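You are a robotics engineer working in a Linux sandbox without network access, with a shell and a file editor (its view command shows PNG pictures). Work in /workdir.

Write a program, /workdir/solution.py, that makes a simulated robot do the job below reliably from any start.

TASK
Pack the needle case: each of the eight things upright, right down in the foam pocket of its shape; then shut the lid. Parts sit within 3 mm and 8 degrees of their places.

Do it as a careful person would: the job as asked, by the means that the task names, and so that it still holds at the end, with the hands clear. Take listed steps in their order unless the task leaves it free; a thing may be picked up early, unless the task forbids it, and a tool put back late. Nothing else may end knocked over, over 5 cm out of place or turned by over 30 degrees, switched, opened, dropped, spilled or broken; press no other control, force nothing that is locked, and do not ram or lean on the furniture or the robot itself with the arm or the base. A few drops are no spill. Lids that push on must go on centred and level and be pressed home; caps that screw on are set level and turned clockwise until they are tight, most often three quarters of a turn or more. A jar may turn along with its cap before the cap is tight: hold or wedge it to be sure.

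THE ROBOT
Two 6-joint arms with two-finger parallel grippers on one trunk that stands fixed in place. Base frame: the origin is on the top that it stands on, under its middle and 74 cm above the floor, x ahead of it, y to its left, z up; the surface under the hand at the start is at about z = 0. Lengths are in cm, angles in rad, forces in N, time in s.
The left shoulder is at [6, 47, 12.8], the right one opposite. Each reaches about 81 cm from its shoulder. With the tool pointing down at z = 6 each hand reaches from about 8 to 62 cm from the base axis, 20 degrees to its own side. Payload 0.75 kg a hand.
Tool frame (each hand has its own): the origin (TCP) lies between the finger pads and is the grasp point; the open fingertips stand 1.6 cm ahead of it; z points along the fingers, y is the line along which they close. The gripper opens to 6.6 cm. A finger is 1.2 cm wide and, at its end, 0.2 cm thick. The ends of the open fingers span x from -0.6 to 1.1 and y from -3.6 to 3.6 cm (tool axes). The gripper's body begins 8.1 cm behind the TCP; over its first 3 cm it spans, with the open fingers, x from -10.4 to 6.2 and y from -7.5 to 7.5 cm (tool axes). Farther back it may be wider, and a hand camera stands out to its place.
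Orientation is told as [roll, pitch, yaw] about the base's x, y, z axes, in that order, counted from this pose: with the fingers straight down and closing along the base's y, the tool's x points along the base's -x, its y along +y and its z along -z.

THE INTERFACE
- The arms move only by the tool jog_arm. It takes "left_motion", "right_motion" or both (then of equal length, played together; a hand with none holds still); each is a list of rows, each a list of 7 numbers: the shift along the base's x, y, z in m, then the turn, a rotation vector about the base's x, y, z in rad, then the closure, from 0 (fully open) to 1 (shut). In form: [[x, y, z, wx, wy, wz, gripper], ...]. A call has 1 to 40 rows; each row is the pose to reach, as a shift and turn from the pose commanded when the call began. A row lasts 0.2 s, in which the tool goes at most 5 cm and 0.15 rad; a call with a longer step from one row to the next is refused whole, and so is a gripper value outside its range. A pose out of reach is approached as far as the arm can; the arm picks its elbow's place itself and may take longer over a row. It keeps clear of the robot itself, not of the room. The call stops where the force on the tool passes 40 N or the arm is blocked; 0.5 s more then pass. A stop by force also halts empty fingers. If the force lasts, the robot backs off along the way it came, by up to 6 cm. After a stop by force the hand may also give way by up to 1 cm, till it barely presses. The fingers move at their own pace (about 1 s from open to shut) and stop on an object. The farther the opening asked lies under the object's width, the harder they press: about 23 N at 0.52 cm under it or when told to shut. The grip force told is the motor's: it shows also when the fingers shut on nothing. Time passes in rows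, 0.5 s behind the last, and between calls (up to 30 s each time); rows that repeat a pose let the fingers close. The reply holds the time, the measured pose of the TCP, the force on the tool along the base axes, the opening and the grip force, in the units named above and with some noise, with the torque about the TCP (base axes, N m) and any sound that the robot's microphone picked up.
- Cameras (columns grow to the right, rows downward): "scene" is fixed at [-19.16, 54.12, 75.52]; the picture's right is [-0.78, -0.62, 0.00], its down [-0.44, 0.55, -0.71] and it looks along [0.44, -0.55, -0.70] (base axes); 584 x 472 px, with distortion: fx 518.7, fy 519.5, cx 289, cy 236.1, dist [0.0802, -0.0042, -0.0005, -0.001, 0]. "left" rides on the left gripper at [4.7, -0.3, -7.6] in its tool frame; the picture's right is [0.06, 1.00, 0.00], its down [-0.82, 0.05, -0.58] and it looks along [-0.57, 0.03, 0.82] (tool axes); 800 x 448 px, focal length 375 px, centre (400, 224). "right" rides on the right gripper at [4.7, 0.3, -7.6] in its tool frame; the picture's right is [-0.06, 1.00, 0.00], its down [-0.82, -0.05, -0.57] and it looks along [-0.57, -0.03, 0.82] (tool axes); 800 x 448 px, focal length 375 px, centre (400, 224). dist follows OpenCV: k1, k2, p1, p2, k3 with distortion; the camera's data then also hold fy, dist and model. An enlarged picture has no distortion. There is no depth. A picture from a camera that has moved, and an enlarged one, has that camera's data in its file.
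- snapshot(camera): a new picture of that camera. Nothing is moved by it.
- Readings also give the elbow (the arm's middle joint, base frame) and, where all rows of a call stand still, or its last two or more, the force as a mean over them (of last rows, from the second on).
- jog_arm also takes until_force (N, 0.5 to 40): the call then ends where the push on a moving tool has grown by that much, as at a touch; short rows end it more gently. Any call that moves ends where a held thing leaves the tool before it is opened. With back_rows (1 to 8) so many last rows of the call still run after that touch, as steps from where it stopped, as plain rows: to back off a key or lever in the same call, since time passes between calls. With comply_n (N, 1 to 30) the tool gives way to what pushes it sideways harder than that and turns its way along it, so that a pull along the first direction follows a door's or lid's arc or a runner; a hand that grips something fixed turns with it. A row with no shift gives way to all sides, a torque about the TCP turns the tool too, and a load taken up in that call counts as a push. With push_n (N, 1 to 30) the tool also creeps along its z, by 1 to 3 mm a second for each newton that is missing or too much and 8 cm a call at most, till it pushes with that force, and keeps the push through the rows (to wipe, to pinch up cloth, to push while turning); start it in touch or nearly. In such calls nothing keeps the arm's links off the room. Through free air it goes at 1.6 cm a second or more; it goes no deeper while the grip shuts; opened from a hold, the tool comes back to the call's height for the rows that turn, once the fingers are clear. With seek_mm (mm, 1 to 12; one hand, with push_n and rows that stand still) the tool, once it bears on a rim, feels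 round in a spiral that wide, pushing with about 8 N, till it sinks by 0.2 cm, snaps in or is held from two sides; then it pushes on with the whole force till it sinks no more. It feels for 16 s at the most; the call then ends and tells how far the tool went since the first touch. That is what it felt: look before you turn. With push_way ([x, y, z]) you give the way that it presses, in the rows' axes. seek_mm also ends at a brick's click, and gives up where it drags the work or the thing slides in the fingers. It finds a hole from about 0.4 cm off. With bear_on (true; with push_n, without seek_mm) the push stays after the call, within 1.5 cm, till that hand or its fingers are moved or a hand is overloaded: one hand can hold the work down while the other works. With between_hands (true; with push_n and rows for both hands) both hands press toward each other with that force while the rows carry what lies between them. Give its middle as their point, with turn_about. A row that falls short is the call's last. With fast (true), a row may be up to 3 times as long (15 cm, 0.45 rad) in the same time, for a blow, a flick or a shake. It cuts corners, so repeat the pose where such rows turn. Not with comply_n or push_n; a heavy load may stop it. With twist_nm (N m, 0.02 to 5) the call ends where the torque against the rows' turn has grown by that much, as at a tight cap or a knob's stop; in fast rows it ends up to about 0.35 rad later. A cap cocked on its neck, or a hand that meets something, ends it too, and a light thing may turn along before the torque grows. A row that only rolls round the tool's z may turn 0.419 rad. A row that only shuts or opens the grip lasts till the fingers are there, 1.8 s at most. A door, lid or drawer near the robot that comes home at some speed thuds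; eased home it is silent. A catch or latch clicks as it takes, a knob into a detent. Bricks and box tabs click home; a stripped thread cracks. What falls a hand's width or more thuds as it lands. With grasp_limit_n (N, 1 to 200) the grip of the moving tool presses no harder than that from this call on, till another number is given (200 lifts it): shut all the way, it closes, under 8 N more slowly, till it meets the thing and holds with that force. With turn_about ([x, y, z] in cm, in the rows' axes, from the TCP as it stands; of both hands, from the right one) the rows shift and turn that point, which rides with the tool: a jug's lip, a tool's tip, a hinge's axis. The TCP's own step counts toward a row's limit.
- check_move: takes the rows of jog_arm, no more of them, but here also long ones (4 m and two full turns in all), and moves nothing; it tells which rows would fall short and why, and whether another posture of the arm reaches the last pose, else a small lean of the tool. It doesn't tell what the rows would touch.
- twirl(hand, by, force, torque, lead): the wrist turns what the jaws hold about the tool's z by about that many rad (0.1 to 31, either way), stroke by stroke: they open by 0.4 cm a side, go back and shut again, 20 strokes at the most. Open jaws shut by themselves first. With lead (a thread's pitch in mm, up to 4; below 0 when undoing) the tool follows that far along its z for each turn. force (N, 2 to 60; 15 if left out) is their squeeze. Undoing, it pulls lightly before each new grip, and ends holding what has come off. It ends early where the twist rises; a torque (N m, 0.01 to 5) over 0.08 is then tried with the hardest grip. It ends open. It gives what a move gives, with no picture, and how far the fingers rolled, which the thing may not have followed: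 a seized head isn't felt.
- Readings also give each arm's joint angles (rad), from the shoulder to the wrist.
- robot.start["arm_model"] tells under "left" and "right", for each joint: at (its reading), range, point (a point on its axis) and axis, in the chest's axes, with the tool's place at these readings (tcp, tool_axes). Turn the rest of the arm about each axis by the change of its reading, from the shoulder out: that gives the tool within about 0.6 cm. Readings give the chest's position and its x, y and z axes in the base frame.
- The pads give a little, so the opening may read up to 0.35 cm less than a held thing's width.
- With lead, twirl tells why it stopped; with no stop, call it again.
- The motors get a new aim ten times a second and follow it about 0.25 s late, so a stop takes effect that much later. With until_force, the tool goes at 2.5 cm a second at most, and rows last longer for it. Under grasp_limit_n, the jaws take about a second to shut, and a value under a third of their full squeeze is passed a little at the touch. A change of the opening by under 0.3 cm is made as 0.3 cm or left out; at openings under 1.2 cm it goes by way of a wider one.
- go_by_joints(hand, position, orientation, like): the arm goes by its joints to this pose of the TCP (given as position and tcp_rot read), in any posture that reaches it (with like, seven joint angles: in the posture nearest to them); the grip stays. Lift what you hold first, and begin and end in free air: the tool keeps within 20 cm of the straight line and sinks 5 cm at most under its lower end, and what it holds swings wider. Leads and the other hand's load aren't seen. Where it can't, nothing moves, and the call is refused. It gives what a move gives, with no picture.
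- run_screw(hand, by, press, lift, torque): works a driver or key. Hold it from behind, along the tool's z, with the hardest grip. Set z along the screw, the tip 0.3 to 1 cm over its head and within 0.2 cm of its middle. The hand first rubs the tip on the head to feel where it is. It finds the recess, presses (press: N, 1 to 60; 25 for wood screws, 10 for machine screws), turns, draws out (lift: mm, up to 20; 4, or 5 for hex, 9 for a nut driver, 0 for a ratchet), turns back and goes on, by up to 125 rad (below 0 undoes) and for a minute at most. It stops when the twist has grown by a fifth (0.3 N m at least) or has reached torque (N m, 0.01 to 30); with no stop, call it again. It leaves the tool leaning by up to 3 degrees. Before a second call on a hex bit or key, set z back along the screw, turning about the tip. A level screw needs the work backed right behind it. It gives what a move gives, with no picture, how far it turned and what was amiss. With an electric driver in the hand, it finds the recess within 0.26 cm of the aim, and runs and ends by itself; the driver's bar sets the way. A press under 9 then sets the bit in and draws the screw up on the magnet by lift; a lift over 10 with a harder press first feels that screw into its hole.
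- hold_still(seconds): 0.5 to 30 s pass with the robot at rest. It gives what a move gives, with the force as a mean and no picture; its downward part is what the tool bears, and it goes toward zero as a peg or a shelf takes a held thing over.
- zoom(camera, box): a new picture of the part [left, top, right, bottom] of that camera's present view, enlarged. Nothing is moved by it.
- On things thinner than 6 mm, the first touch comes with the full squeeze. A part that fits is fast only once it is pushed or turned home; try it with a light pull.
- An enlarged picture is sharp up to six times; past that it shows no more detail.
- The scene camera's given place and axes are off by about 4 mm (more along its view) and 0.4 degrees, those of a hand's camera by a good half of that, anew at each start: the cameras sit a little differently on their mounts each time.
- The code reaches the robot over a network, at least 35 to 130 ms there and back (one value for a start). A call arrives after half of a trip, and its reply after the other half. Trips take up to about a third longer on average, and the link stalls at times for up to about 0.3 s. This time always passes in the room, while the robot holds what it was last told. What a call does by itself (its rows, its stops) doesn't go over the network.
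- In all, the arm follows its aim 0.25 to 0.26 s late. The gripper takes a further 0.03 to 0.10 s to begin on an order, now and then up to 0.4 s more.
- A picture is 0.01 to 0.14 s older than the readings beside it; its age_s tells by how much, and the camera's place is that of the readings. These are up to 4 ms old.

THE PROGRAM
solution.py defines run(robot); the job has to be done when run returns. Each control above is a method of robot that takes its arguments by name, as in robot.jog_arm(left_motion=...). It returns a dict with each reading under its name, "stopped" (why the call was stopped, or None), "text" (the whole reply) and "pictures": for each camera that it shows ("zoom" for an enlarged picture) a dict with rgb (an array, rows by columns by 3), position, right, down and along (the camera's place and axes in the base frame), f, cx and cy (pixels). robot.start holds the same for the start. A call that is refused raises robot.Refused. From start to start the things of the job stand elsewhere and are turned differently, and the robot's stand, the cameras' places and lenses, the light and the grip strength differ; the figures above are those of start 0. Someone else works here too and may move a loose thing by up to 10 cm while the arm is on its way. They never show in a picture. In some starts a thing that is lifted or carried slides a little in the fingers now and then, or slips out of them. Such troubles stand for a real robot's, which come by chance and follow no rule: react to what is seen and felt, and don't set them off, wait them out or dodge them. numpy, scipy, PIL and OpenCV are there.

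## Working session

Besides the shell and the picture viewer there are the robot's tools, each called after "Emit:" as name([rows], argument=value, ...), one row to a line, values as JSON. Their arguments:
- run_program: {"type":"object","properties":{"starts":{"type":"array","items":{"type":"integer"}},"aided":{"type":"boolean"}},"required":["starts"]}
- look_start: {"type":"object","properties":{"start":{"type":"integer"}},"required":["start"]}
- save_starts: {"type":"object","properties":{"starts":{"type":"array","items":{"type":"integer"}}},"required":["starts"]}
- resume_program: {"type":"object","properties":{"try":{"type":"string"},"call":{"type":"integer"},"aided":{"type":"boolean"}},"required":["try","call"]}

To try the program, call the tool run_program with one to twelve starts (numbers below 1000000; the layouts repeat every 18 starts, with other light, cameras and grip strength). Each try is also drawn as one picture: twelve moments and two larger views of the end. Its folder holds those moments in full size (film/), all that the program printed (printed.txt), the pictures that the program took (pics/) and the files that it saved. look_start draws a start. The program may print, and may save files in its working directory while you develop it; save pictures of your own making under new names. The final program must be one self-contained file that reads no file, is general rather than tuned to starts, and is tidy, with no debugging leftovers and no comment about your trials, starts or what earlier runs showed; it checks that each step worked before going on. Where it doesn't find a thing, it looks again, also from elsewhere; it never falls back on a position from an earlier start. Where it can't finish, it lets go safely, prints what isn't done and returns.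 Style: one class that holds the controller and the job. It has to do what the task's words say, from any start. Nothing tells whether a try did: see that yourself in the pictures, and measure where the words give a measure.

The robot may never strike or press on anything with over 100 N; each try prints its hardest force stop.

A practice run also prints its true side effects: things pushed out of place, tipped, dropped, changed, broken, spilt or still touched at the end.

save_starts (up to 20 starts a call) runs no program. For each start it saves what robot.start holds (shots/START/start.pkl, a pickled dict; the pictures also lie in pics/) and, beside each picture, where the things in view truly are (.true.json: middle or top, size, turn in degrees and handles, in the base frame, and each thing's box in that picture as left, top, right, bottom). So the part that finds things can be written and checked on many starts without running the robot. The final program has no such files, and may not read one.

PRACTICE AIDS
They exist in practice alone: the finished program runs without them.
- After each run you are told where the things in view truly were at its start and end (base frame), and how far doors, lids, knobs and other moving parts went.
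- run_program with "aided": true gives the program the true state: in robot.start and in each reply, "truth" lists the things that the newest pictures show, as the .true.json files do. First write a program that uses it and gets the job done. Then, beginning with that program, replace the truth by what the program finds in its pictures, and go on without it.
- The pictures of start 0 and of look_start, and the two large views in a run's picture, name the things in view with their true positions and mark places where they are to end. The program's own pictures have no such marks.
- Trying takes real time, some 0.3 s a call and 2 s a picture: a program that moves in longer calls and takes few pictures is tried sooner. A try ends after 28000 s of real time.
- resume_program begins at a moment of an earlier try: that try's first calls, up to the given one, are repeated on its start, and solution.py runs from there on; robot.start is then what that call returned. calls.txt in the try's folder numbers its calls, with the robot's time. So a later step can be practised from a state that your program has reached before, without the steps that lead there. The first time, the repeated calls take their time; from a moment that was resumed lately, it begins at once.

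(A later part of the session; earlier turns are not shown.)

```bash
cd /workdir && ls && ls dev src runs && wc -l src/*.py && cat src/00_head.py src/10_pictures.py
```

```text
__pycache__
dev
packer.py
pics
runs
shots
solution.py
src
start0
v
dev:
D.pkl
G.pkl
__pycache__
base.py
build.sh
crop.py
geom.py
kin.py
m1.py
m2.py
m3.py
m4.py
m5.py
m6.py
m7.py
m8.py
shape.py
sheet.py
t1.py
t2.py
t3.py
whole.py
wrap.py

runs:
002_start1
003_start1
004_start12
004_start14
004_start16
004_start3
004_start4
004_start6
005_start1
005_start11
006_start0
007_start0
008_start0
008_start22
009_start0

src:
00_head.py
10_pictures.py
20_motion.py
30_seeing.py
40_things.py
50_plan.py
60_handling.py
90_run.py
  308 src/00_head.py
  102 src/10_pictures.py
  231 src/20_motion.py
  231 src/30_seeing.py
  201 src/40_things.py
   86 src/50_plan.py
  195 src/60_handling.py
   21 src/90_run.py
 1375 total
"""Packs the needle case and shuts its lid.

Lengths are in cm, angles in rad, and poses are 4 x 4 matrices in the base frame. The arms read their
poses wrongly by some degrees, so the case, whose shape is known, serves to calibrate the arms and the
cameras. Each thing is then measured on the table, in the fingers and in its pocket.
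"""
from types import SimpleNamespace as Record

import cv2
import numpy as np
from scipy.sparse.csgraph import dijkstra
from scipy.spatial.transform import Rotation

# ---------------------------------------------------------------------------------------------- geometry

X, Y, Z = 0, 1, 2


def shift(x=0.0, y=0.0, z=0.0):
    """A translation; arrays give a stack of them."""
    offset = np.stack(np.broadcast_arrays(x, y, z), -1)
    pose = np.tile(np.eye(4), offset.shape[:-1] + (1, 1))
    pose[..., :3, 3] = offset
    return pose


def turn(axis, angle):
    """A rotation about a coordinate axis; an array gives a stack of them."""
    pose = np.tile(np.eye(4), np.shape(angle) + (1, 1))
    i, j = (axis + 1) % 3, (axis + 2) % 3
    pose[..., i, i] = pose[..., j, j] = np.cos(angle)
    pose[..., j, i] = np.sin(angle)
    pose[..., i, j] = -np.sin(angle)
    return pose


def nudge(step):
    """The pose of a shift and a rotation vector, given as six numbers."""
    step = np.array(step, float)
    pose = shift(step[..., 0], step[..., 1], step[..., 2])
    pose[..., :3, :3] = Rotation.from_rotvec(step[..., 3:]).as_matrix()
    return pose


def change(start, end):
    """The shift and the rotation vector, in base axes, that lead from one pose to another."""
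    spin = Rotation.from_matrix(end[..., :3, :3] @ np.swapaxes(start[..., :3, :3], -1, -2))
    return np.concatenate([end[..., :3, 3] - start[..., :3, 3], spin.as_rotvec()], -1)


def moved(pose, step):
    """The pose after such a change."""
    result = nudge(step) @ pose
    result[..., :3, 3] = pose[..., :3, 3] + np.asarray(step)[..., :3]
    return result


def inverse(pose):
    return np.linalg.inv(pose)


def carry(pose, points):
    """Points (n x 3) taken through a pose or a stack of poses."""
    return np.atleast_2d(points) @ np.swapaxes(pose[..., :3, :3], -1, -2) + pose[..., None, :3, 3]


def length(vectors):
    return np.linalg.norm(vectors, axis=-1)


def grid(*values):
    """All combinations of the values, one to a row."""
    return np.stack(np.meshgrid(*values, indexing='ij'), -1).reshape(-1, len(values)).astype(float)


CORNERS = grid([-1, 1], [-1, 1], [-1, 1])


def circle(count):
    return np.linspace(0, 2 * np.pi, count, endpoint=False)


def box(pose, half, radius=0.0):
    """An obstacle: a box that is padded all round by the radius."""
    return Record(into=inverse(pose), half=np.array(half, float), radius=radius)


def distances(points, boxes):
    """How far each point lies outside the nearest of the boxes."""
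    flat = points.reshape(-1, 3).T.astype(np.float32)
    least = np.full(flat.shape[1], 99.0, np.float32)
    for solid in boxes:
        into, half = solid.into.astype(np.float32), solid.half.astype(np.float32)
        beyond = np.abs(into[:3, :3] @ flat + into[:3, 3:]) - half[:, None]
        outside = np.sqrt((np.maximum(beyond, 0) ** 2).sum(0))
        least = np.minimum(least, outside + np.minimum(beyond.max(0), 0) - solid.radius)
    return least.reshape(points.shape[:-1])


def hidden(eye, points, boxes):
    """Whether a box lies between the eye and each point."""
    hit = np.zeros(np.broadcast_shapes(np.shape(eye), points.shape)[:-1], bool)
    for solid in boxes:
        start, half = carry(solid.into, eye), solid.half + solid.radius
        way = carry(solid.into, points) - start + 1e-9
        first, second = (-half - start) / way, (half - start) / way
        enter, leave = np.minimum(first, second).max(-1), np.maximum(first, second).min(-1)
        hit |= (enter < leave) & (enter < 1) & (leave > 0)
    return hit


# ---------------------------------------------------------------------------------------------- the robot

ARMS = ('left', 'right')
SIDE = {'left': 1, 'right': -1}
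JOINT_SIGNS = {'left': np.array([-1, 1, 1, -1, 1, -1]), 'right': np.ones(6)}
SHOULDER_X, SHOULDER_Y, SHOULDER_Z = 6.0, 47.0, 12.8
UPPER_ARM, ELBOW_OFFSET, FOREARM, HAND = 30.0, 6.0, 30.0, 19.97
LOWEST = np.array([-2.6, -1.6, 0.42, -2.4, 0.25, -2.9])
HIGHEST = np.array([2.6, 1.17, 2.9, 2.4, 2.1, 2.9])
SAG = np.array([0, -0.025, -0.004, 0, 0, 0])
PLAY = np.array([0.005, 0.010, 0.006, 0.002, 0.002, 0.005])
OPEN = 6.6
DOWN = turn(Y, np.pi)
PINCH = shift(0.37, 0.0, 1.5)
HOVER, BACK = shift(z=4.5), shift(z=-4.5)
TAKING_ROOM, LEAVING_ROOM = 1.6, 0.8

# Balls (x, y, z, radius) in the tool frame that cover the hand. A finger's y counts from its pad.
FINGER_BALLS = np.array([[x, y, z, radius] for xs, y, z, radius in (
    ((0.0, 0.75), 0.1, 1.45, 0.15), ((-0.1, 0.7), 0.35, 0.7, 0.5), ((-0.35, 0.7), 0.65, -0.5, 0.85),
    ((-0.6, 0.75), 1.05, -2.0, 1.2), ((-1.1, 0.3, 1.7), 1.4, -4.0, 1.6), ((-1.0, 1.7), 1.4, -6.2, 1.8)) for x in xs])
HAND_BALLS = np.array([[x, y, -9.6, 2.3] for x in (-1.4, 1.4) for y in (-6, -3, 0, 3, 6)] + [
    [4.7, 0, -8.3, 2.2], [-8.6, -1.1, -9.9, 2.4], [-8.6, 1.1, -9.9, 2.4], [-6.8, 0, -12.2, 3.4],
    [0, 0, -13, 4.3], [0, 0, -16.5, 4.2], [0, 0, -20, 4.5]])
FINGER_SHAPES = [np.array([[0.87, 0.18, 1.58], [0.87, 0, 1.58], [-0.13, 0, 1.6], [-0.13, 0.18, 1.6],
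                           [-2.5, 0.65, -4.9], [2.15, 3.05, -4.9], [2.15, 0.65, -4.9], [-2.5, 3.05, -4.9]]),
                 np.array([[x, y, z] for x, z in ((1.5, -2), (2.85, -4.3), (3.0, -5.3), (-1, -4.5), (1, -6))
                           for y in (0.45, 1.0 - 0.4 * z)])]
MAST = [box(shift(z=2.5), (0, 0, 2.5), 5.8),
        box(shift(-7.9, 0, 31) @ turn(Y, -0.3), (0, 0, 27), 3.0)]


def limbs(arm, joints):
    """The poses of upper arm, forearm and tool at these joint angles."""
    waist, shoulder, elbow, roll, pitch, twist = np.moveaxis(joints, -1, 0)
    upper = shift(SHOULDER_X, SIDE[arm] * SHOULDER_Y, SHOULDER_Z) @ turn(Z, waist) @ turn(Y, shoulder)
    fore = upper @ shift(ELBOW_OFFSET, 0, UPPER_ARM) @ turn(Y, elbow)
    return upper, fore, fore @ shift(z=FOREARM) @ turn(Z, roll) @ turn(Y, pitch) @ turn(Z, twist) @ shift(z=HAND)


def tool_pose(arm, joints):
    return limbs(arm, joints)[2]


def solve_joints(arm, tool):
    """The joint angles that put the tool at a pose; not numbers where it is out of reach."""
    wrist = tool[..., :3, 3] - HAND * tool[..., :3, Z] - [SHOULDER_X, SIDE[arm] * SHOULDER_Y, SHOULDER_Z]
    upper, offset = np.hypot(UPPER_ARM, ELBOW_OFFSET), np.arctan2(ELBOW_OFFSET, UPPER_ARM)
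    cosine = (length(wrist) ** 2 - upper ** 2 - FOREARM ** 2) / (2 * upper * FOREARM)
    bend = np.arccos(np.where(np.abs(cosine) <= 1, cosine, np.nan))
    waist = np.arctan2(wrist[..., Y], wrist[..., X])
    shoulder = (np.arctan2(length(wrist[..., :2]), wrist[..., Z]) - offset
                - np.arctan2(FOREARM * np.sin(bend), upper + FOREARM * cosine))
    rest = turn(Y, -shoulder - bend - offset) @ turn(Z, -waist) @ tool
    return np.stack([waist, shoulder, bend + offset, np.arctan2(rest[..., Y, Z], rest[..., X, Z]),
                     np.arccos(np.clip(rest[..., Z, Z], -1, 1)), np.arctan2(rest[..., Z, Y], -rest[..., Z, X])], -1)


def reserve(joints):
    """How far the joints stay from their limits; negative where a pose can't be reached."""
    return np.nan_to_num(np.minimum(joints - LOWEST, HIGHEST - joints).min(-1), nan=-1.0)


def arm_balls(arm, joints, gap):
    """Centres and radii of balls that cover the arm."""
    upper, fore, tool = limbs(arm, joints)
    parts = [(tool @ shift(y=side * gap / 2), FINGER_BALLS * [1, side, 1, 1]) for side in (1, -1)]
    parts += [(tool, HAND_BALLS), (fore, grid([0], [0], np.arange(0, 30, 4.5), [4.5])),
              (upper, grid([0], [0], [14, 22, 29], [5.0]))]
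    return (np.concatenate([carry(pose, balls[:, :3]) for pose, balls in parts], -2),
            np.concatenate([balls[:, 3] for _, balls in parts]))


# ---------------------------------------------------------------------------------------------- the things

def lathe(*profile):
    """Points on a turned shape, from (radius, height) pairs."""
    return np.array([[r * np.cos(angle), r * np.sin(angle), z] for r, z in profile for angle in circle(40)])


def block(half_x, half_y, low, high, fillet):
    """Points on a box with rounded edges."""
    ways = np.array([way for way in grid(range(3), range(3), range(3)) if way.max() == 2])
    corner = np.array([half_x, half_y, (high - low) / 2]) - fillet + fillet * ways / length(ways)[:, None]
    return np.vstack([corner * signs for signs in CORNERS]) + [0, 0, (low + high) / 2]


def grip(width, height, slide=0.0, across=Y, lean=np.pi, price=0.0):
    """Ways to pinch a thing across an axis: tool poses in its frame, each with the width and a price."""
    leans, slides = grid(np.arange(-lean, lean, np.pi / 36), np.unique(np.linspace(-slide, slide, 5))).T
    axes = {X: [turn(Z, np.pi / 2)], Y: [np.eye(4)], Z: [turn(X, np.pi / 2), turn(X, -np.pi / 2)]}[across]
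    return [Record(pose=shift(x, 0, height) @ axis @ turn(Y, angle) @ DOWN @ inverse(PINCH), width=width,
                   price=price + 0.5 * abs(x)) for axis in axes for angle, x in zip(leans, slides)]


# Lowest and highest hue in degrees, and least saturation.
COLOURS = {'red': (-16, 11, 0.42), 'orange': (12, 36, 0.38), 'wood': (11, 37, 0.33), 'brass': (33, 58, 0.38),
           'yellow': (36, 66, 0.35), 'green': (105, 165, 0.3), 'blue': (-160, -122, 0.3)}

# A thing stands on the origin of its frame, with its length along x, and looks the same in so many
# turns about z. It is a stack of convex slabs, each of which has the thing's colour or not.
ROUND = 24
WEIGHT = Record(
    name='record weight', half=np.array([2.6, 2.6, 1.95]), turns=ROUND, colour='brass',
    slabs=[(lathe((2.57, 0), (2.6, 0.03), (2.6, 1.77), (2.57, 1.8)), True),
           (lathe((1.2, 1.8), (1.2, 3.81), (1.11, 3.9)), True)],
    grips=grip(2.4, 2.6, lean=np.pi / 3) + grip(5.2, 0.9, price=3.0))
CENTRE = Record(
    name='record centre', half=np.array([1.9, 1.9, 1.3]), turns=ROUND, colour='red',
    slabs=[(lathe((1.85, 0), (1.9, 0.05), (1.9, 2.08), (1.6, 2.35), (1.0, 2.5), (0.36, 2.6)), True),
           (lathe((0.36, 2.6), (0.36, 2.61)), False)],
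    grips=grip(3.8, 1.55, lean=np.pi / 3) + grip(3.8, 0.9, price=3.0))
BOTTLE = Record(
    name='stylus cleaner bottle', half=np.array([1.2, 1.2, 2.8]), turns=ROUND, colour='green',
    slabs=[(lathe((1.1, 0), (1.2, 0.1), (1.2, 1.15)), True), (lathe((1.21, 1.15), (1.21, 2.95)), False),
           (lathe((1.2, 2.95), (1.2, 3.72), (0.81, 4.1)), True), (lathe((0.81, 4.1), (0.81, 5.5), (0.71, 5.6)), True)],
    grips=grip(1.6, 4.65, lean=np.pi / 3) + grip(2.4, 2.6, price=3.0))
BRUSH = Record(
    name='record brush', half=np.array([4.2, 1.1, 1.7]), turns=2, colour='wood',
    slabs=[(block(4.07, 0.97, 0, 0.8, 0.1), False), (block(4.2, 1.1, 0.8, 3.4, 0.4), True)],
    grips=grip(2.2, 2.15, slide=2.4) + grip(2.2, 1.4, price=3.0) + grip(3.4, 1.7, slide=2.4, across=Z, price=3.0))
STYLUS_BOX = Record(
    name='stylus box', half=np.array([1.6, 1.6, 1.7]), turns=4, colour='orange',
    slabs=[(block(1.6, 1.6, 0, 3.4, 0.16), True), (lathe((1.08, 3.4), (1.08, 3.41)), False)],
    grips=grip(3.2, 2.2) + grip(3.2, 1.6, price=3.0))
DRIVE = Record(
    name='music drive', half=np.array([2.9, 0.8, 2.2]), turns=2, colour='blue',
    slabs=[(block(2.9, 0.8, 0, 4.4, 0.24), True)],
    grips=grip(1.6, 3.2, slide=1.6) + grip(5.8, 3.2, across=X, price=3.0)
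    + grip(1.6, 2.2, price=3.0) + grip(5.8, 2.2, across=X, price=4.0))
KINDS = (WEIGHT, CENTRE, BOTTLE, BRUSH, STYLUS_BOX, DRIVE)


def middle(thing):
    return carry(thing.pose, [0, 0, thing.kind.half[Z]])[0]


def thing_box(thing):
    return box(thing.pose @ shift(z=thing.kind.half[Z]), thing.kind.half)


def alike(kind):
    """The turns after which a thing looks the same."""
    return turn(Z, circle(kind.turns))


def resting(kind):
    """The ways in which a thing can lie with its middle over the origin, each with the number of
    quarter turns in the fingers that it takes to stand it up."""
    ways = [(np.eye(4), 0), (turn(Y, np.pi / 2), 1), (turn(Y, np.pi), 2)]
    if kind.turns == 2:
        ways.append((turn(X, np.pi / 2), 1 if 2 * kind.half[X] < OPEN else 2))
    return [(shift(z=np.abs(way[Z, :3]) @ kind.half) @ way @ shift(z=-kind.half[Z]), steps) for way, steps in ways]


# ---------------------------------------------------------------------------------------------- the case

# The case's frame lies on the table under the middle of the foam, with y toward the hinge.
CASE_X, CASE_Y, RIM_Z, RIM_WIDTH, FOAM_Z = 13.53, 8.04, 4.58, 0.48, 4.2
CHAMFER, CLEARANCE = 0.155, 0.08
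HINGE = shift(0, 8.3, 4.6)
LID_OPEN, LID_LENGTH, LID_DEPTH = np.radians(110), 16.34, 3.5
POCKETS = [(WEIGHT, shift(-9.0, 3.5, 2.8)), (CENTRE, shift(-2.0, 3.5, 3.2)), (CENTRE, shift(4.2, 3.5, 3.2)),
           (BOTTLE, shift(9.8, 3.8, 1.2)), (BRUSH, shift(-7.4, -3.7, 2.6)), (STYLUS_BOX, shift(0.4, -3.5, 2.6)),
           (STYLUS_BOX, shift(5.4, -3.5, 2.6)), (DRIVE, shift(10.3, -3.2, 1.8) @ turn(Z, np.pi / 2))]


def rectangle(half_x, half_y, count):
    """Points along the sides of a rectangle, and the outward normals there."""
    normals = np.repeat([[1.0, 0, 0], [0, 1, 0], [-1, 0, 0], [0, -1, 0]], count, 0)
    along = np.tile(np.linspace(-0.82, 0.82, count), 4)[:, None] * np.cross([0, 0, 1], normals)
    return (normals + along) * [half_x, half_y, 0], normals


def pocket_edge(kind):
    """Points round the floor of the pocket for a thing, and the outward normals there."""
    if kind.turns == ROUND:
        return lathe((kind.half[X] + CLEARANCE, 0)), lathe((1, 0))
    return rectangle(*kind.half[:2] + CLEARANCE, 9)


def pocket_margin(kind, points):
    """How far points lie within the pocket's walls, seen from above."""
    if kind.turns == ROUND:
        return kind.half[X] + CLEARANCE - length(points[..., :2])
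    return (kind.half[:2] + CLEARANCE - np.abs(points[..., :2])).min(-1)


# ---------------------------------------------------------------------------------------------- calibration

# The unknowns: joint offsets, camera mounts, the case's x, y and yaw, and what is amiss in a single view.
OFFSETS = {'left': slice(0, 6), 'right': slice(6, 12)}
MOUNTS = {'left': slice(12, 18), 'right': slice(18, 24), 'scene': slice(24, 30)}
CASE, VIEW = slice(30, 33), slice(33, 39)
VIEW_SPREAD = np.array([0.04] * 3 + [0.0012] * 3)
SPREAD = np.r_[[0.02, 0.01, 0.01, 0.04, 0.025, 0.04] * 2, ([0.3] * 3 + [0.005] * 3) * 2, [0.6] * 3, [0.008] * 3,
               20, 20, 1, VIEW_SPREAD]


# ---------------------------------------------------------------------------------------------- pictures

def project(view, points):
    """The pixels of points that are given in the camera's frame."""
    return view.centre + view.focal * points[..., :2] / np.maximum(points[..., Z:], 0.05)


def pixels_of(view, points):
    """The pixels of points that are given in the base frame."""
    return project(view, carry(inverse(view.pose), points))


def rays(view, pixels):
    """The directions of pixels in the base frame, scaled to a depth of one."""
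    return np.c_[(np.atleast_2d(pixels) - view.centre) / view.focal, np.ones(np.size(pixels) // 2)] @ view.pose[:3, :3].T


def sample(image, pixels):
    pixels = np.clip(pixels, -9, 9999).astype(np.float32)
    return cv2.remap(image, pixels[..., 0], pixels[..., 1], cv2.INTER_LINEAR)


def paint(image, pixels, value):
    """Fills the convex hull of the pixels."""
    hull = cv2.convexHull(np.round(np.clip(pixels, -9999, 9999) * 16).astype(np.int32))
    cv2.fillConvexPoly(image, hull, value, shift=4)


def colour_mask(view, colour):
    """One where the view has this colour, else zero."""
    if colour not in view.masks:
        low, high, least = COLOURS[colour]
        hue, saturation, value = np.moveaxis(view.hsv, -1, 0)
        match = ((hue - low) % 360 < high - low) & (saturation > least) & (saturation * value > 9)
        view.masks[colour] = match.astype(np.float32)
    return view.masks[colour]


def profiles(image, pixels, normals, radius):
    """The image along lines across edge points, in steps of half a pixel, and the offsets of the steps."""
    offsets = np.arange(-radius - 1.5, radius + 1.6, 0.5)
    lines = pixels[:, None] + offsets[:, None] * normals[:, None]
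    aside = normals[:, None, ::-1] * [1.5, -1.5]
    return (sample(image, lines - aside) + sample(image, lines) + sample(image, lines + aside)) / 3, offsets


def peaks(strength, preference, offsets):
    """Where each row of strengths has its most preferred peak, and how strong that is."""
    before, here, after = strength[:, :-2], strength[:, 1:-1], strength[:, 2:]
    score = np.where((here >= before) & (here >= after), (strength * preference)[:, 1:-1], 0)
    best = np.arange(len(score)), score.argmax(1)
    fine = 0.25 * (before[best] - after[best]) / np.minimum(before[best] - 2 * here[best] + after[best], -1e-6)
    return offsets[1:-1][best[1]] + np.clip(fine, -0.25, 0.25), score[best]


def converge(view, place, doubt, stages, noise=1.2):
    """Fits a model to edges in a view.

    `place` turns steps of the unknowns, whose covariance is `doubt`, into poses of the model in the base
    frame as the view sees it. Each stage is a radius in pixels and a function that, given a pose and that
    radius, returns model points, the pixels where they were found and the normals of the edges there.
    `noise` is the error of a point in pixels. Gives the step, its covariance and how many points fit.
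    """
    size, into = len(doubt), inverse(view.pose)
    step, left, fitting = np.zeros(size), doubt, 0
    for radius, match in stages:
        points, pixels, normals = match(place(step), radius)
        for _ in range(3):
            seen = project(view, carry(into @ place(step + 1e-5 * np.eye(size + 1, size, -1)), points))
            errors = ((seen - pixels) * normals).sum(-1)
            slopes = (errors[1:] - errors[0]) / 1e-5
            pulls = slopes / (1 + (errors[0] / max(0.7, radius / 4)) ** 2) / max(noise, radius / 3) ** 2
            left = doubt @ inverse(np.eye(size) + pulls @ slopes.T @ doubt)
            step = left @ pulls @ (slopes.T @ step - errors[0])
            fitting = np.sum(np.abs(errors[0]) < 0.45 * radius)
    return step, (left + left.T) / 2, fitting


def case_edges(eye, pockets):
    """The edges of the case's rim and of these pockets that show from an eye, in the case's frame.

    Gives points, normals that point to the brighter or yellower side, and whether yellow marks the edge.
    """
    outer, outward = rectangle(CASE_X, CASE_Y, 25)
    parts = [(outer + [0, 0, RIM_Z], -outward, outward[:, Y] < 0.5, False),
             (outer - RIM_WIDTH * outward + [0, 0, RIM_Z], outward, np.ones(len(outer), bool), False)]
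    for pocket in pockets:
        floor, normals = pocket_edge(pocket.kind)
        depth, local = FOAM_Z - pocket.seat[Z, 3], carry(inverse(pocket.seat), eye)
        lip = floor + [0, 0, depth - CHAMFER]
        bevel_shows = ((local - lip) * ([0, 0, 1] - normals)).sum(1) > 0
        lip[~bevel_shows] += CHAMFER * (normals[~bevel_shows] + [0, 0, 1])
        behind = pocket_margin(pocket.kind, lip - (local - lip) * lip[:, Z:] / (local - lip)[:, Z:])
        above = pocket_margin(pocket.kind, floor + (local - floor) * depth / local[:, Z:])
        lip, floor, normals = carry(pocket.seat, lip), carry(pocket.seat, floor), normals @ pocket.seat[:3, :3].T
        parts += [(lip, -normals, behind > 0.15, True), (lip, normals, behind < -0.15, False),
                  (floor + [0, 0, 0.04], -normals, above > 0.2, True)]
    return (np.vstack([points[shows] for points, _, shows, _ in parts]),
            np.vstack([normals[shows] for _, normals, shows, _ in parts]),
            np.concatenate([np.full(shows.sum(), yellow) for _, _, shows, yellow in parts]))
```

```bash
cd /workdir && cat src/20_motion.py src/30_seeing.py
```

```text
class Packer:
    """The controller and the job."""

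    class Trouble(Exception):
        """A step that can't be done as planned."""

    def __init__(self, robot):
        self.robot = robot
        self.reading = robot.start
        self.random = np.random.default_rng(0)
        self.bias, self.doubt = np.zeros(len(SPREAD)), np.diag(SPREAD ** 2)
        self.case_known, self.lid_angle, self.walls = False, LID_OPEN, []
        self.pockets = [Record(kind=kind, seat=seat, filled=False, failures=0) for kind, seat in POCKETS]
        self.loose = []
        self.white = {name: self.white_of(picture['rgb']) for name, picture in robot.start['pictures'].items()}
        self.hands = {}
        for arm in ARMS:
            self.hands[arm] = Record(
                aim=self.read_joints(arm) + SAG, sag=SAG.copy(), play=PLAY.copy(), gap=OPEN, held=None, slack=2.0,
                mount=inverse(tool_pose(arm, self.read_joints(arm))) @ self.camera_of(robot.start['pictures'][arm]))

    # ------------------------------------------------------------------------------------------ moving

    def read_joints(self, arm):
        """The joint angles as read, refined by the finer reading of the tool's position."""
        joints = np.delete(self.reading[arm + '_joint angles'], 2) * JOINT_SIGNS[arm]
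        places = tool_pose(arm, joints + 1e-4 * np.eye(7, 6, -1))[:, :3, 3]
        slopes = (places[1:] - places[0]) / 1e-4
        miss = self.reading[arm + '_position'] - places[0]
        return joints + slopes @ np.linalg.solve(slopes.T @ slopes + 400 * np.eye(3), miss)

    def joints(self, arm):
        return self.read_joints(arm) + self.bias[OFFSETS[arm]]

    def tool(self, arm):
        return tool_pose(arm, self.joints(arm))

    def command(self, arm, aims):
        """Sends joint aims, one to a row. Tells whether the arm went through them without a stop."""
        hand = self.hands[arm]
        for first in range(0, len(aims), 40):
            part = aims[first:first + 40]
            steps = change(tool_pose(arm, hand.aim), tool_pose(arm, part)) * [0.01, 0.01, 0.01, 1, 1, 1]
            rows = np.c_[steps, np.full(len(part), 1 - hand.gap / OPEN)]
            self.reading = self.robot.jog_arm(**{arm + '_motion': rows.tolist()})
            hand.aim = part[-1]
            if self.reading['stopped']:
                hand.aim = self.read_joints(arm) + hand.sag
                return False
        return True

    def drive(self, arm, path, free=True):
        """Leads the arm along a path of true joint angles.

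        The aims run ahead of the path by what gravity and friction take from each joint. Moves through
        free air teach how much that is.
        """
        hand, before = self.hands[arm], self.read_joints(arm)
        path = path - self.bias[OFFSETS[arm]]
        ways, way = [], np.zeros(6)
        for step in np.diff(np.vstack([before, path]), axis=0):
            way = np.where(np.abs(step) > 2e-4, np.sign(step), way)
            ways.append(way)
        aims = path + hand.sag + hand.play * np.array(ways)
        if not self.command(arm, np.vstack([aims, aims[-1]])):
            raise self.Trouble(f"the {arm} arm was stopped: {self.reading['stopped']}")
        if free:
            after = self.read_joints(arm)
            lag = hand.aim - after
            sliding = (after - before) * way > 0.0015
            hand.sag = np.where(sliding, lag - hand.play * way, np.clip(hand.sag, lag - hand.play, lag + hand.play))

    @staticmethod
    def span(arm, start, end):
        """The length of a move in joint space, with turns counted at the hand's outer parts."""
        poses = tool_pose(arm, np.linspace(start, end, 7))
        steps = change(poses[:-1], poses[1:])
        return np.maximum(length(steps[:, :3]), 22 * length(steps[:, 3:])).max() * 6

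    def swing(self, arm, goal):
        """Moves straight through joint space, starting and ending gently."""
        start = self.joints(arm)
        share = np.linspace(0, 1, 3 + int(self.span(arm, start, goal) / 1.6))[1:, None]
        self.drive(arm, start + (goal - start) * share ** 2 * (3 - 2 * share))

    def glide(self, arm, pose, pace=0.7, free=True):
        """Moves the tool in a straight line, by `pace` in each row."""
        start = self.tool(arm)
        step = change(start, pose)
        count = 1 + int(max(length(step[:3]), 12 * length(step[3:])) / pace)
        path = solve_joints(arm, moved(start, np.linspace(0, 1, count + 1)[1:, None] * step))
        if not np.abs(np.diff(np.vstack([self.joints(arm), path]), axis=0)).max() < 0.5:
            raise self.Trouble(f'the {arm} arm has no straight way to its goal')
        self.drive(arm, path, free)

    def settle(self, arm, pose, tolerance, tries=6):
        """Glides to a pose and corrects until the fingertips are there. Gives the shift that is left."""
        for _ in range(tries):
            miss = change(self.tool(arm) @ PINCH, pose @ PINCH)
            if length(miss[:3] * [1, 1, 0.5]) < tolerance and length(miss[3:]) < tolerance / 4:
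                break
            self.glide(arm, pose)
        return change(self.tool(arm) @ PINCH, pose @ PINCH)[:3]

    def set_gap(self, arm, gap):
        """Opens or shuts the fingers, and gives the opening that they come to."""
        hand = self.hands[arm]
        hand.gap = float(np.clip(gap, 0, OPEN))
        self.command(arm, np.tile(hand.aim, (3, 1)))
        return self.reading[arm + '_finger_gap']

    # ------------------------------------------------------------------------------------------ finding ways

    def case_pose(self, bias=None):
        x, y, yaw = np.moveaxis((self.bias if bias is None else bias)[..., CASE], -1, 0)
        return shift(x, y) @ turn(Z, yaw)

    def lid_pose(self, angle):
        return self.case_pose() @ HINGE @ turn(X, -angle)

    def lid_boxes(self, angle):
        lid = self.lid_pose(angle)
        return [box(lid @ shift(0, CASE_Y - LID_LENGTH, LID_DEPTH / 2), (CASE_X, CASE_Y, LID_DEPTH / 2)),
                box(lid @ shift(0, -LID_LENGTH - 0.7, 1.5), (3.0, 0.75, 0.5))]

    def case_boxes(self):
        return [box(self.case_pose() @ shift(z=FOAM_Z / 2), (CASE_X, CASE_Y, FOAM_Z / 2)),
                box(self.case_pose() @ shift(0, -9.4, 2.3), (5.5, 1.4, 0.8))]

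    def seated(self, pocket):
        """The thing that belongs in a pocket, in its place."""
        return Record(kind=pocket.kind, pose=self.case_pose() @ pocket.seat)

    def thing_boxes(self, but=None):
        things = self.loose + [self.seated(pocket) for pocket in self.pockets if pocket.filled]
        return [thing_box(thing) for thing in things if thing is not but]

    def room_boxes(self):
        """The table, the walls, the mast, and the feet of the arms."""
        feet = [box(shift(SHOULDER_X - 5, side * SHOULDER_Y), (5, 0, 6), 9.0) for side in SIDE.values()]
        return [box(shift(z=-50), (500, 500, 50))] + self.walls + MAST + feet

    def obstacles(self, but=None):
        if not self.case_known:
            return self.room_boxes() + [box(shift(40, 0), (45, 28, 21.5)), box(shift(), (500, 500, 7))]
        return self.room_boxes() + self.case_boxes() + self.lid_boxes(self.lid_angle) + self.thing_boxes(but)

    def clearances(self, arm, joints, gap, boxes, held=None):
        """How far each ball of the arm, and each corner of a held thing, stays from the boxes."""
        centres, radii = arm_balls(arm, joints, gap)
        clear = distances(centres, boxes) - radii - self.hands[arm].slack
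        if held is None:
            return clear
        corners = grid([-1, 0, 1], [-1, 1], [0, 2]) * held.kind.half
        return np.concatenate([clear, distances(carry(tool_pose(arm, joints) @ held.pose, corners), boxes)], -1)

    def strain(self, arm, poses, gaps, boxes):
        """A price for each tool pose that grows near obstacles and joint limits, and is infinite past them."""
        joints = solve_joints(arm, poses)
        price = np.full(joints.shape[:-1], np.inf)
        good = reserve(joints) > 0
        clear = self.clearances(arm, joints[good], gaps[good], boxes)
        tight = np.exp(-np.maximum(clear, 0) / 0.8).sum(-1) * 0.5 + 2 * np.exp(-reserve(joints[good]) / 0.1)
        price[good] = np.where(clear.min(-1) > 0, tight, np.inf)
        return price

    def route(self, arm, goal):
        """Joint angles to pass through on a clear way to the goal, with a held thing low and upright."""
        held, start, boxes = self.hands[arm].held, self.joints(arm), self.obstacles()
        gap = self.reading[arm + '_finger_gap']
        least = np.minimum(1.2, self.clearances(arm, np.array([start, goal]), gap, boxes, held).min(0) - 0.25)

        def price(first, second):
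            span = self.span(arm, first, second)
            joints = np.linspace(first, second, 4 + int(span / 1.2))
            clear = self.clearances(arm, joints, gap, boxes, held)
            if (clear < least).any():
                return np.inf
            extra = 6 * np.exp(-clear.min(1) / 1.2)
            if held is not None:
                extra += np.maximum((tool_pose(arm, joints) @ held.pose)[:, Z, 3] - 9, 0) / 5
            return 4 + span * (1 + extra.mean())

        for scatter in (1.0, 1.5, 2.0):
            share = np.clip(self.random.uniform(-0.4, 1.4, (500, 1)), 0, 1)
            steps = self.random.normal(size=(500, 6)) * self.random.uniform(0, scatter, (500, 1)) * [9, 9, 9, .1, .1, .3]
            steps[:, Z] = np.abs(steps[:, Z])
            back = shift(z=self.random.uniform(-12, 0, 500))
            stops = solve_joints(arm, moved(tool_pose(arm, start + share * (goal - start)) @ back, steps))
            stops = stops[reserve(stops) > 0]
            stops = stops[self.clearances(arm, stops, gap, boxes, held).min(1) > 1.5][:int(45 * scatter)]
            nodes = np.vstack([start, goal, stops])
            poses = tool_pose(arm, nodes)
            prices = 4 + np.maximum(length(poses[:, None, :3, 3] - poses[:, :3, 3]),
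                                    18 * np.abs(nodes[:, None] - nodes).max(-1))
            priced = set()
            while True:
                totals, previous = dijkstra(prices, indices=1, return_predecessors=True)
                if np.isinf(totals[0]):
                    break
                way = [0]
                while way[-1] != 1:
                    way.append(previous[way[-1]])
                legs = [(i, j) for i, j in zip(way, way[1:]) if (i, j) not in priced]
                if not legs:
                    return nodes[way[1:]]
                for i, j in legs:
                    prices[i, j] = prices[j, i] = price(nodes[i], nodes[j])
                    priced |= {(i, j), (j, i)}
        raise self.Trouble(f'the {arm} arm finds no clear way')

    def travel(self, arm, pose):
        """Takes the tool to a pose, with the other arm out of the way."""
        self.park('left' if arm == 'right' else 'right')
        for joints in self.route(arm, solve_joints(arm, pose)):
            self.swing(arm, joints)

    def park(self, arm):
        home = solve_joints(arm, shift(28, SIDE[arm] * 42, 24) @ DOWN)
        if np.abs(self.joints(arm) - home).max() > 0.15:
            for joints in self.route(arm, home):
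                self.swing(arm, joints)

    def rise(self, arm):
        """Lifts the hand by the shoulder alone until it is above the open lid."""
        joints = self.joints(arm)
        while tool_pose(arm, joints)[Z, 3] < 28:
            joints = joints - [0, 0.02, 0, 0, 0, 0]
        self.swing(arm, joints)

    # ------------------------------------------------------------------------------------------ looking

    @staticmethod
    def white_of(rgb):
        """A camera's colour cast, from the bright parts of a picture that mostly shows the grey table."""
        colours = cv2.blur(rgb, (5, 5)).reshape(-1, 3) + 1.0
        bright = colours[colours.sum(1) >= np.percentile(colours.sum(1), 70)]
        return np.median(bright / bright.mean(1, keepdims=True), 0).astype(np.float32)

    @staticmethod
    def camera_of(picture):
        axes = np.c_[picture['right'], picture['down'], picture['along']]
        return nudge(np.r_[picture['position'], Rotation.from_matrix(axes).as_rotvec()])

    def camera_pose(self, view, bias):
        pose = view.given @ nudge(bias[..., MOUNTS[view.camera]]) @ nudge(bias[..., VIEW])
        if view.camera == 'scene':
            return pose
        return tool_pose(view.camera, view.joints + bias[..., OFFSETS[view.camera]]) @ pose

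    def look(self, camera):
        """Takes a picture."""
        return self.view_of(camera, self.robot.snapshot(camera=camera)['pictures'][camera])

    def look_closer(self, view, thing):
        """Takes an enlarged picture of a thing; it is also exposed for that part alone."""
        pixels = pixels_of(view, carry(thing.pose @ shift(z=thing.kind.half[Z]), CORNERS * (thing.kind.half + 0.7)))
        size = np.array(view.free.shape[::-1])
        half = np.clip(np.ptp(np.clip(pixels, 0, size), axis=0) / 2, 0.16 * size, size / 2)
        centre = np.clip((np.clip(pixels.min(0), 0, size) + np.clip(pixels.max(0), 0, size)) / 2, half, size - half)
        part = np.r_[centre - half, centre + half].round().astype(int).tolist()
        return self.view_of(view.camera, self.robot.zoom(camera=view.camera, box=part)['pictures']['zoom'])

    def view_of(self, camera, picture):
        """A picture without cast or distortion, with its camera's pose and the part that the fingers cover."""
        image, focal = picture['rgb'] / self.white[camera], picture['f']
        centre = np.array([picture['cx'], picture['cy']]) - 0.5
        if 'dist' in picture:
            lens, ideal = (np.array([[focal, 0, centre[0]], [0, fy, centre[1]], [0, 0, 1]])
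                           for fy in (picture['fy'], focal))
            image = cv2.undistort(image, lens, np.array(picture['dist']), None, ideal)
        image = cv2.GaussianBlur(image, (0, 0), 0.7)
        view = Record(camera=camera, image=image, hsv=cv2.cvtColor(cv2.GaussianBlur(image, (0, 0), 0.7), cv2.COLOR_RGB2HSV),
                      focal=focal, centre=centre, given=self.camera_of(picture), masks={},
                      free=np.ones(image.shape[:2], np.uint8))
        if camera != 'scene':
            view.joints, view.gap = self.read_joints(camera), self.reading[camera + '_finger_gap']
            view.given = inverse(tool_pose(camera, view.joints)) @ view.given
            view.mount = view.given @ nudge(self.bias[MOUNTS[camera]])
            for shape in FINGER_SHAPES:
                for side in SIDE.values():
                    points = (shape + [0, view.gap / 2, 0]) * [1, side, 1]
                    paint(view.free, project(view, carry(inverse(view.mount), points)), 0)
            view.free = cv2.erode(view.free, np.ones((int(focal / 25),) * 2))
        view.pose = self.camera_pose(view, self.bias)
        return view

    @staticmethod
    def shows(view, points, boxes):
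        """Whether points lie in the picture, covered neither by a box nor by a finger."""
        local = carry(inverse(view.pose), points)
        pixels = project(view, local)
        inside = ((pixels > 3) & (pixels < np.array(view.free.shape[::-1]) - 4)).all(-1)
        column, row = np.moveaxis(np.where(inside[..., None], pixels, 0).astype(int), -1, 0)
        free = view.free[row, column] > 0
        if view.camera != 'scene':
            free |= np.abs(carry(view.mount, local)[..., Y]) < view.gap / 2 + 0.3
        return inside & free & ~hidden(view.pose[..., None, :3, 3], points, boxes)

    def covers(self, view):
        """The boxes of the large things that can hide others in a view."""
        boxes = MAST + (self.case_boxes()[:1] + self.lid_boxes(self.lid_angle) if self.case_known else [])
        if view.camera == 'scene':
            for arm in ARMS:
                centres, radii = arm_balls(arm, self.joints(arm), OPEN)
                boxes = boxes + [box(shift(*centre), (0, 0, 0), 0.6 * radius) for centre, radius in zip(centres, radii)]
        return boxes

    def viewpoints(self, arm, targets, near, far):
        """Clear tool poses that aim the arm's camera at the targets, and which of them it sees from each."""
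        view, count = self.view_of(arm, self.robot.start['pictures'][arm]), 1500
        view.mount, view.gap = self.hands[arm].mount, 0.0
        azimuth, roll = self.random.uniform(0, 2 * np.pi, (2, count))
        poses = turn(Z, azimuth) @ turn(Y, self.random.uniform(0, 0.8, count)) @ turn(Z, roll) @ DOWN
        ways = (poses @ view.mount)[:, :3, :3] @ [0, -0.2, 1]
        aims = (targets[self.random.integers(len(targets), size=count)] + 3 * targets.mean(0)) / 4
        poses[:, :3, 3] = aims - ways * self.random.uniform(near, far, (count, 1)) - (poses @ view.mount)[:, :3, 3]
        poses = poses[(reserve(solve_joints(arm, poses)) > 0.05) & (ways[:, Z] < -0.65)]
        poses = poses[self.clearances(arm, solve_joints(arm, poses), OPEN, self.obstacles()).min(-1) > 2][:200]
        view.pose = poses @ view.mount
        return poses, self.shows(view, targets, self.covers(view))

    def visit(self, arm, poses, merits):
        """Takes a picture from the best of the tool poses that there is a way to."""
        for index in np.argsort(-merits)[:4]:
            try:
                self.travel(arm, poses[index])
                return self.look(arm)
            except self.Trouble:
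                continue
        raise self.Trouble(f'the {arm} camera can reach no place to look from')

    # ------------------------------------------------------------------------------------------ the room and the case

    def find_walls(self, view):
        """Puts walls where the bright table ends, ahead of the robot and to its right."""
        brightness = np.log(view.image.mean(2) + 8)
        self.walls = []
        for axis, sign, reaches, along in ((X, 1, np.arange(56, 86, 0.5), np.arange(-50, 50.0)),
                                           (Y, -1, np.arange(49, 78, 0.5), np.arange(18, 60.0))):
            points = grid(sign * reaches, along, [0])[:, [axis, 1 - axis, Z]]
            lines = sample(brightness, pixels_of(view, points).reshape(len(reaches), -1, 2))
            seen = self.shows(view, points, []).reshape(lines.shape)
            drops = (np.clip(lines[:-6] - lines[6:], -0.6, 0.6) * (seen[:-6] & seen[6:])).sum(1)
            drops /= np.maximum((seen[:-6] & seen[6:]).sum(1), 12)
            edge = reaches[drops.argmax() + 3] if drops.max() > 0.3 else reaches[12]
            self.walls.append(box(shift(*np.eye(3)[axis] * sign * (edge - 1 + 500)), (500, 500, 500)))

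    def search_case(self, view):
        """The pose at which the pattern of the pockets shows best in a view, or None."""
        cell, reach = 0.4, 40
        xs, ys, steps = np.arange(-5, 82, cell), np.arange(-40, 40, cell), cell * np.arange(-reach, reach + 1)
        colours = ['yellow'] + [pocket.kind.colour for pocket in self.pockets if pocket.filled]
        coloured = sample(np.max([colour_mask(view, colour) for colour in colours], 0),
                          pixels_of(view, grid(xs, ys, [3.7])).reshape(len(xs), len(ys), 2))
        points = grid(steps, steps, [0])
        pattern = -0.6 * (np.abs(points[:, :2]) < [CASE_X, CASE_Y]).all(1)
        for pocket in self.pockets:
            pattern[pocket_margin(pocket.kind, carry(inverse(pocket.seat), points)) > 0] = 1
        pattern = pattern.reshape(len(steps), -1).astype(np.float32)
        best = (0.12 * np.sum(pattern > 0), None)
        for yaw in circle(120):
            turned = cv2.warpAffine(pattern, cv2.getRotationMatrix2D((reach, reach), np.degrees(yaw), 1), pattern.shape)
            _, score, _, (j, i) = cv2.minMaxLoc(cv2.matchTemplate(coloured, turned, cv2.TM_CCORR))
            if score > best[0]:
                best = (score, shift(xs[i + reach], ys[j + reach]) @ turn(Z, yaw))
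        return best[1]

    def fit_case(self, view, guess=None):
        """Fits the case's edges in a view, from where it is expected or from a guess. If they fit, this
        improves the calibration and the case's pose."""
        channels = np.dstack([view.image.mean(2), view.image[..., :2].min(2) - view.image[..., 2]])
        channels = channels / (cv2.blur(channels[..., 0], (31, 31))[..., None] + 20)
        boxes = self.lid_boxes(self.lid_angle) + self.thing_boxes()
        held = view.camera != 'scene' and self.hands[view.camera].held
        if held:
            boxes.append(thing_box(Record(kind=held.kind, pose=view.pose @ inverse(view.mount) @ held.pose)))
        tally = Record(expected=0)

        def match(pose, radius):
            eye = carry(inverse(pose), view.pose[:3, 3])[0]
            points, normals, yellow = case_edges(eye, [pocket for pocket in self.pockets if not pocket.filled])
            keep = self.shows(view, carry(pose, points), []) & ~hidden(
                carry(self.case_pose(), eye), carry(self.case_pose(), points), boxes)
            points, normals, yellow = points[keep], normals[keep], yellow[keep]
            tally.expected = len(points)
            if not len(points):
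                return points, points[:, :2], points[:, :2]
            pixels, ahead, inner = (pixels_of(view, carry(pose, points + 0.01 * way))
                                    for way in (0, np.cross([0, 0, 1], normals), normals))
            across = (ahead - pixels)[:, ::-1] * [1, -1] / length(ahead - pixels)[:, None]
            across *= np.sign(((inner - pixels) * across).sum(1))[:, None]
            lines, offsets = profiles(channels, pixels, across, radius)
            lines = np.where(yellow[:, None], lines[..., 1], lines[..., 0])
            found, strength = peaks(lines[:, 2:] - lines[:, :-2], np.exp(-(offsets[1:-1] / radius) ** 2), offsets[1:-1])
            good = strength > 0.025
            return points[good], (pixels + found[:, None] * across)[good], across[good]

        def place(step):
            return view.pose @ inverse(self.camera_pose(view, self.bias + step)) @ self.case_pose(self.bias + step)

        stages = [(radius, match) for radius in (12, 8, 5, 3, 3)]
        if guess is not None:
            marks = grid([-9, 0, 9], [-4, 4], [3.7])
            stages.insert(0, (20, self.pinned(marks, pixels_of(view, carry(guess, marks)))))
        step, doubt, fitting = converge(view, place, self.doubt, stages)
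        view.case_points = (fitting, tally.expected)
        if fitting < max(50, 0.55 * tally.expected):
            return False
        self.bias, self.doubt = self.bias + step, doubt
        view.pose = self.camera_pose(view, self.bias)
        self.forget(VIEW, VIEW_SPREAD)
        self.bias[VIEW] = 0
        return True

    @staticmethod
    def pinned(points, pixels):
        """A match that ties model points to given pixels."""
        return lambda *_: (np.repeat(points, 2, 0), np.repeat(pixels, 2, 0), np.tile(np.eye(2), (len(points), 1)))

    def forget(self, part, spread):
        """Treats some unknowns as known no better than to this spread."""
        self.doubt[part, :] = self.doubt[:, part] = 0
        self.doubt[part, part] = np.diag(spread ** 2)

    def locate_case(self, view, anew=False):
        """Searches a view for the case and fits it there; anew, it may be anywhere."""
        guess = self.search_case(view)
        if guess is None:
            return False
        before = self.bias.copy(), self.doubt.copy()
        if anew:
            self.bias[CASE] = guess[X, 3], guess[Y, 3], np.arctan2(guess[Y, X], guess[X, X])
            self.forget(CASE, SPREAD[CASE])
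        if self.fit_case(view, guess):
            self.case_known = True
            return True
        self.bias, self.doubt = before
        return False

    def calibrate(self, arm, count):
        """Looks at the case in postures that differ as much as they can, until so many views have fitted."""
        hand, postures = self.hands[arm], []
        for _ in range(count + 6):
            if self.case_known:
                targets = carry(self.case_pose(), grid(np.linspace(-13, 13, 7), np.linspace(-8, 8, 5), [RIM_Z + 0.1]))
                poses, seen = self.viewpoints(arm, targets, 20, 36)
            else:
                poses, seen = self.viewpoints(arm, grid(np.arange(14, 62, 4), np.arange(-20, 21, 4), [FOAM_Z]), 30, 50)
            joints = solve_joints(arm, poses)
            novelty = np.min([length((joints - old) * [2, 2, 2, 1.5, 1.5, 0.6]) for old in postures]
                             + [np.full(len(poses), 2.0)], 0)
            view = self.visit(arm, poses, seen.mean(1) ** 2 * novelty)
            postures.append(view.joints)
            if self.locate_case(view, anew=not self.case_known) or (not hand.slack and self.fit_case(view)):
                hand.slack = max(0.0, hand.slack - 1)
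                count -= 1
                if not count:
                    return
        raise self.Trouble(f'the {arm} camera does not find the case')
```

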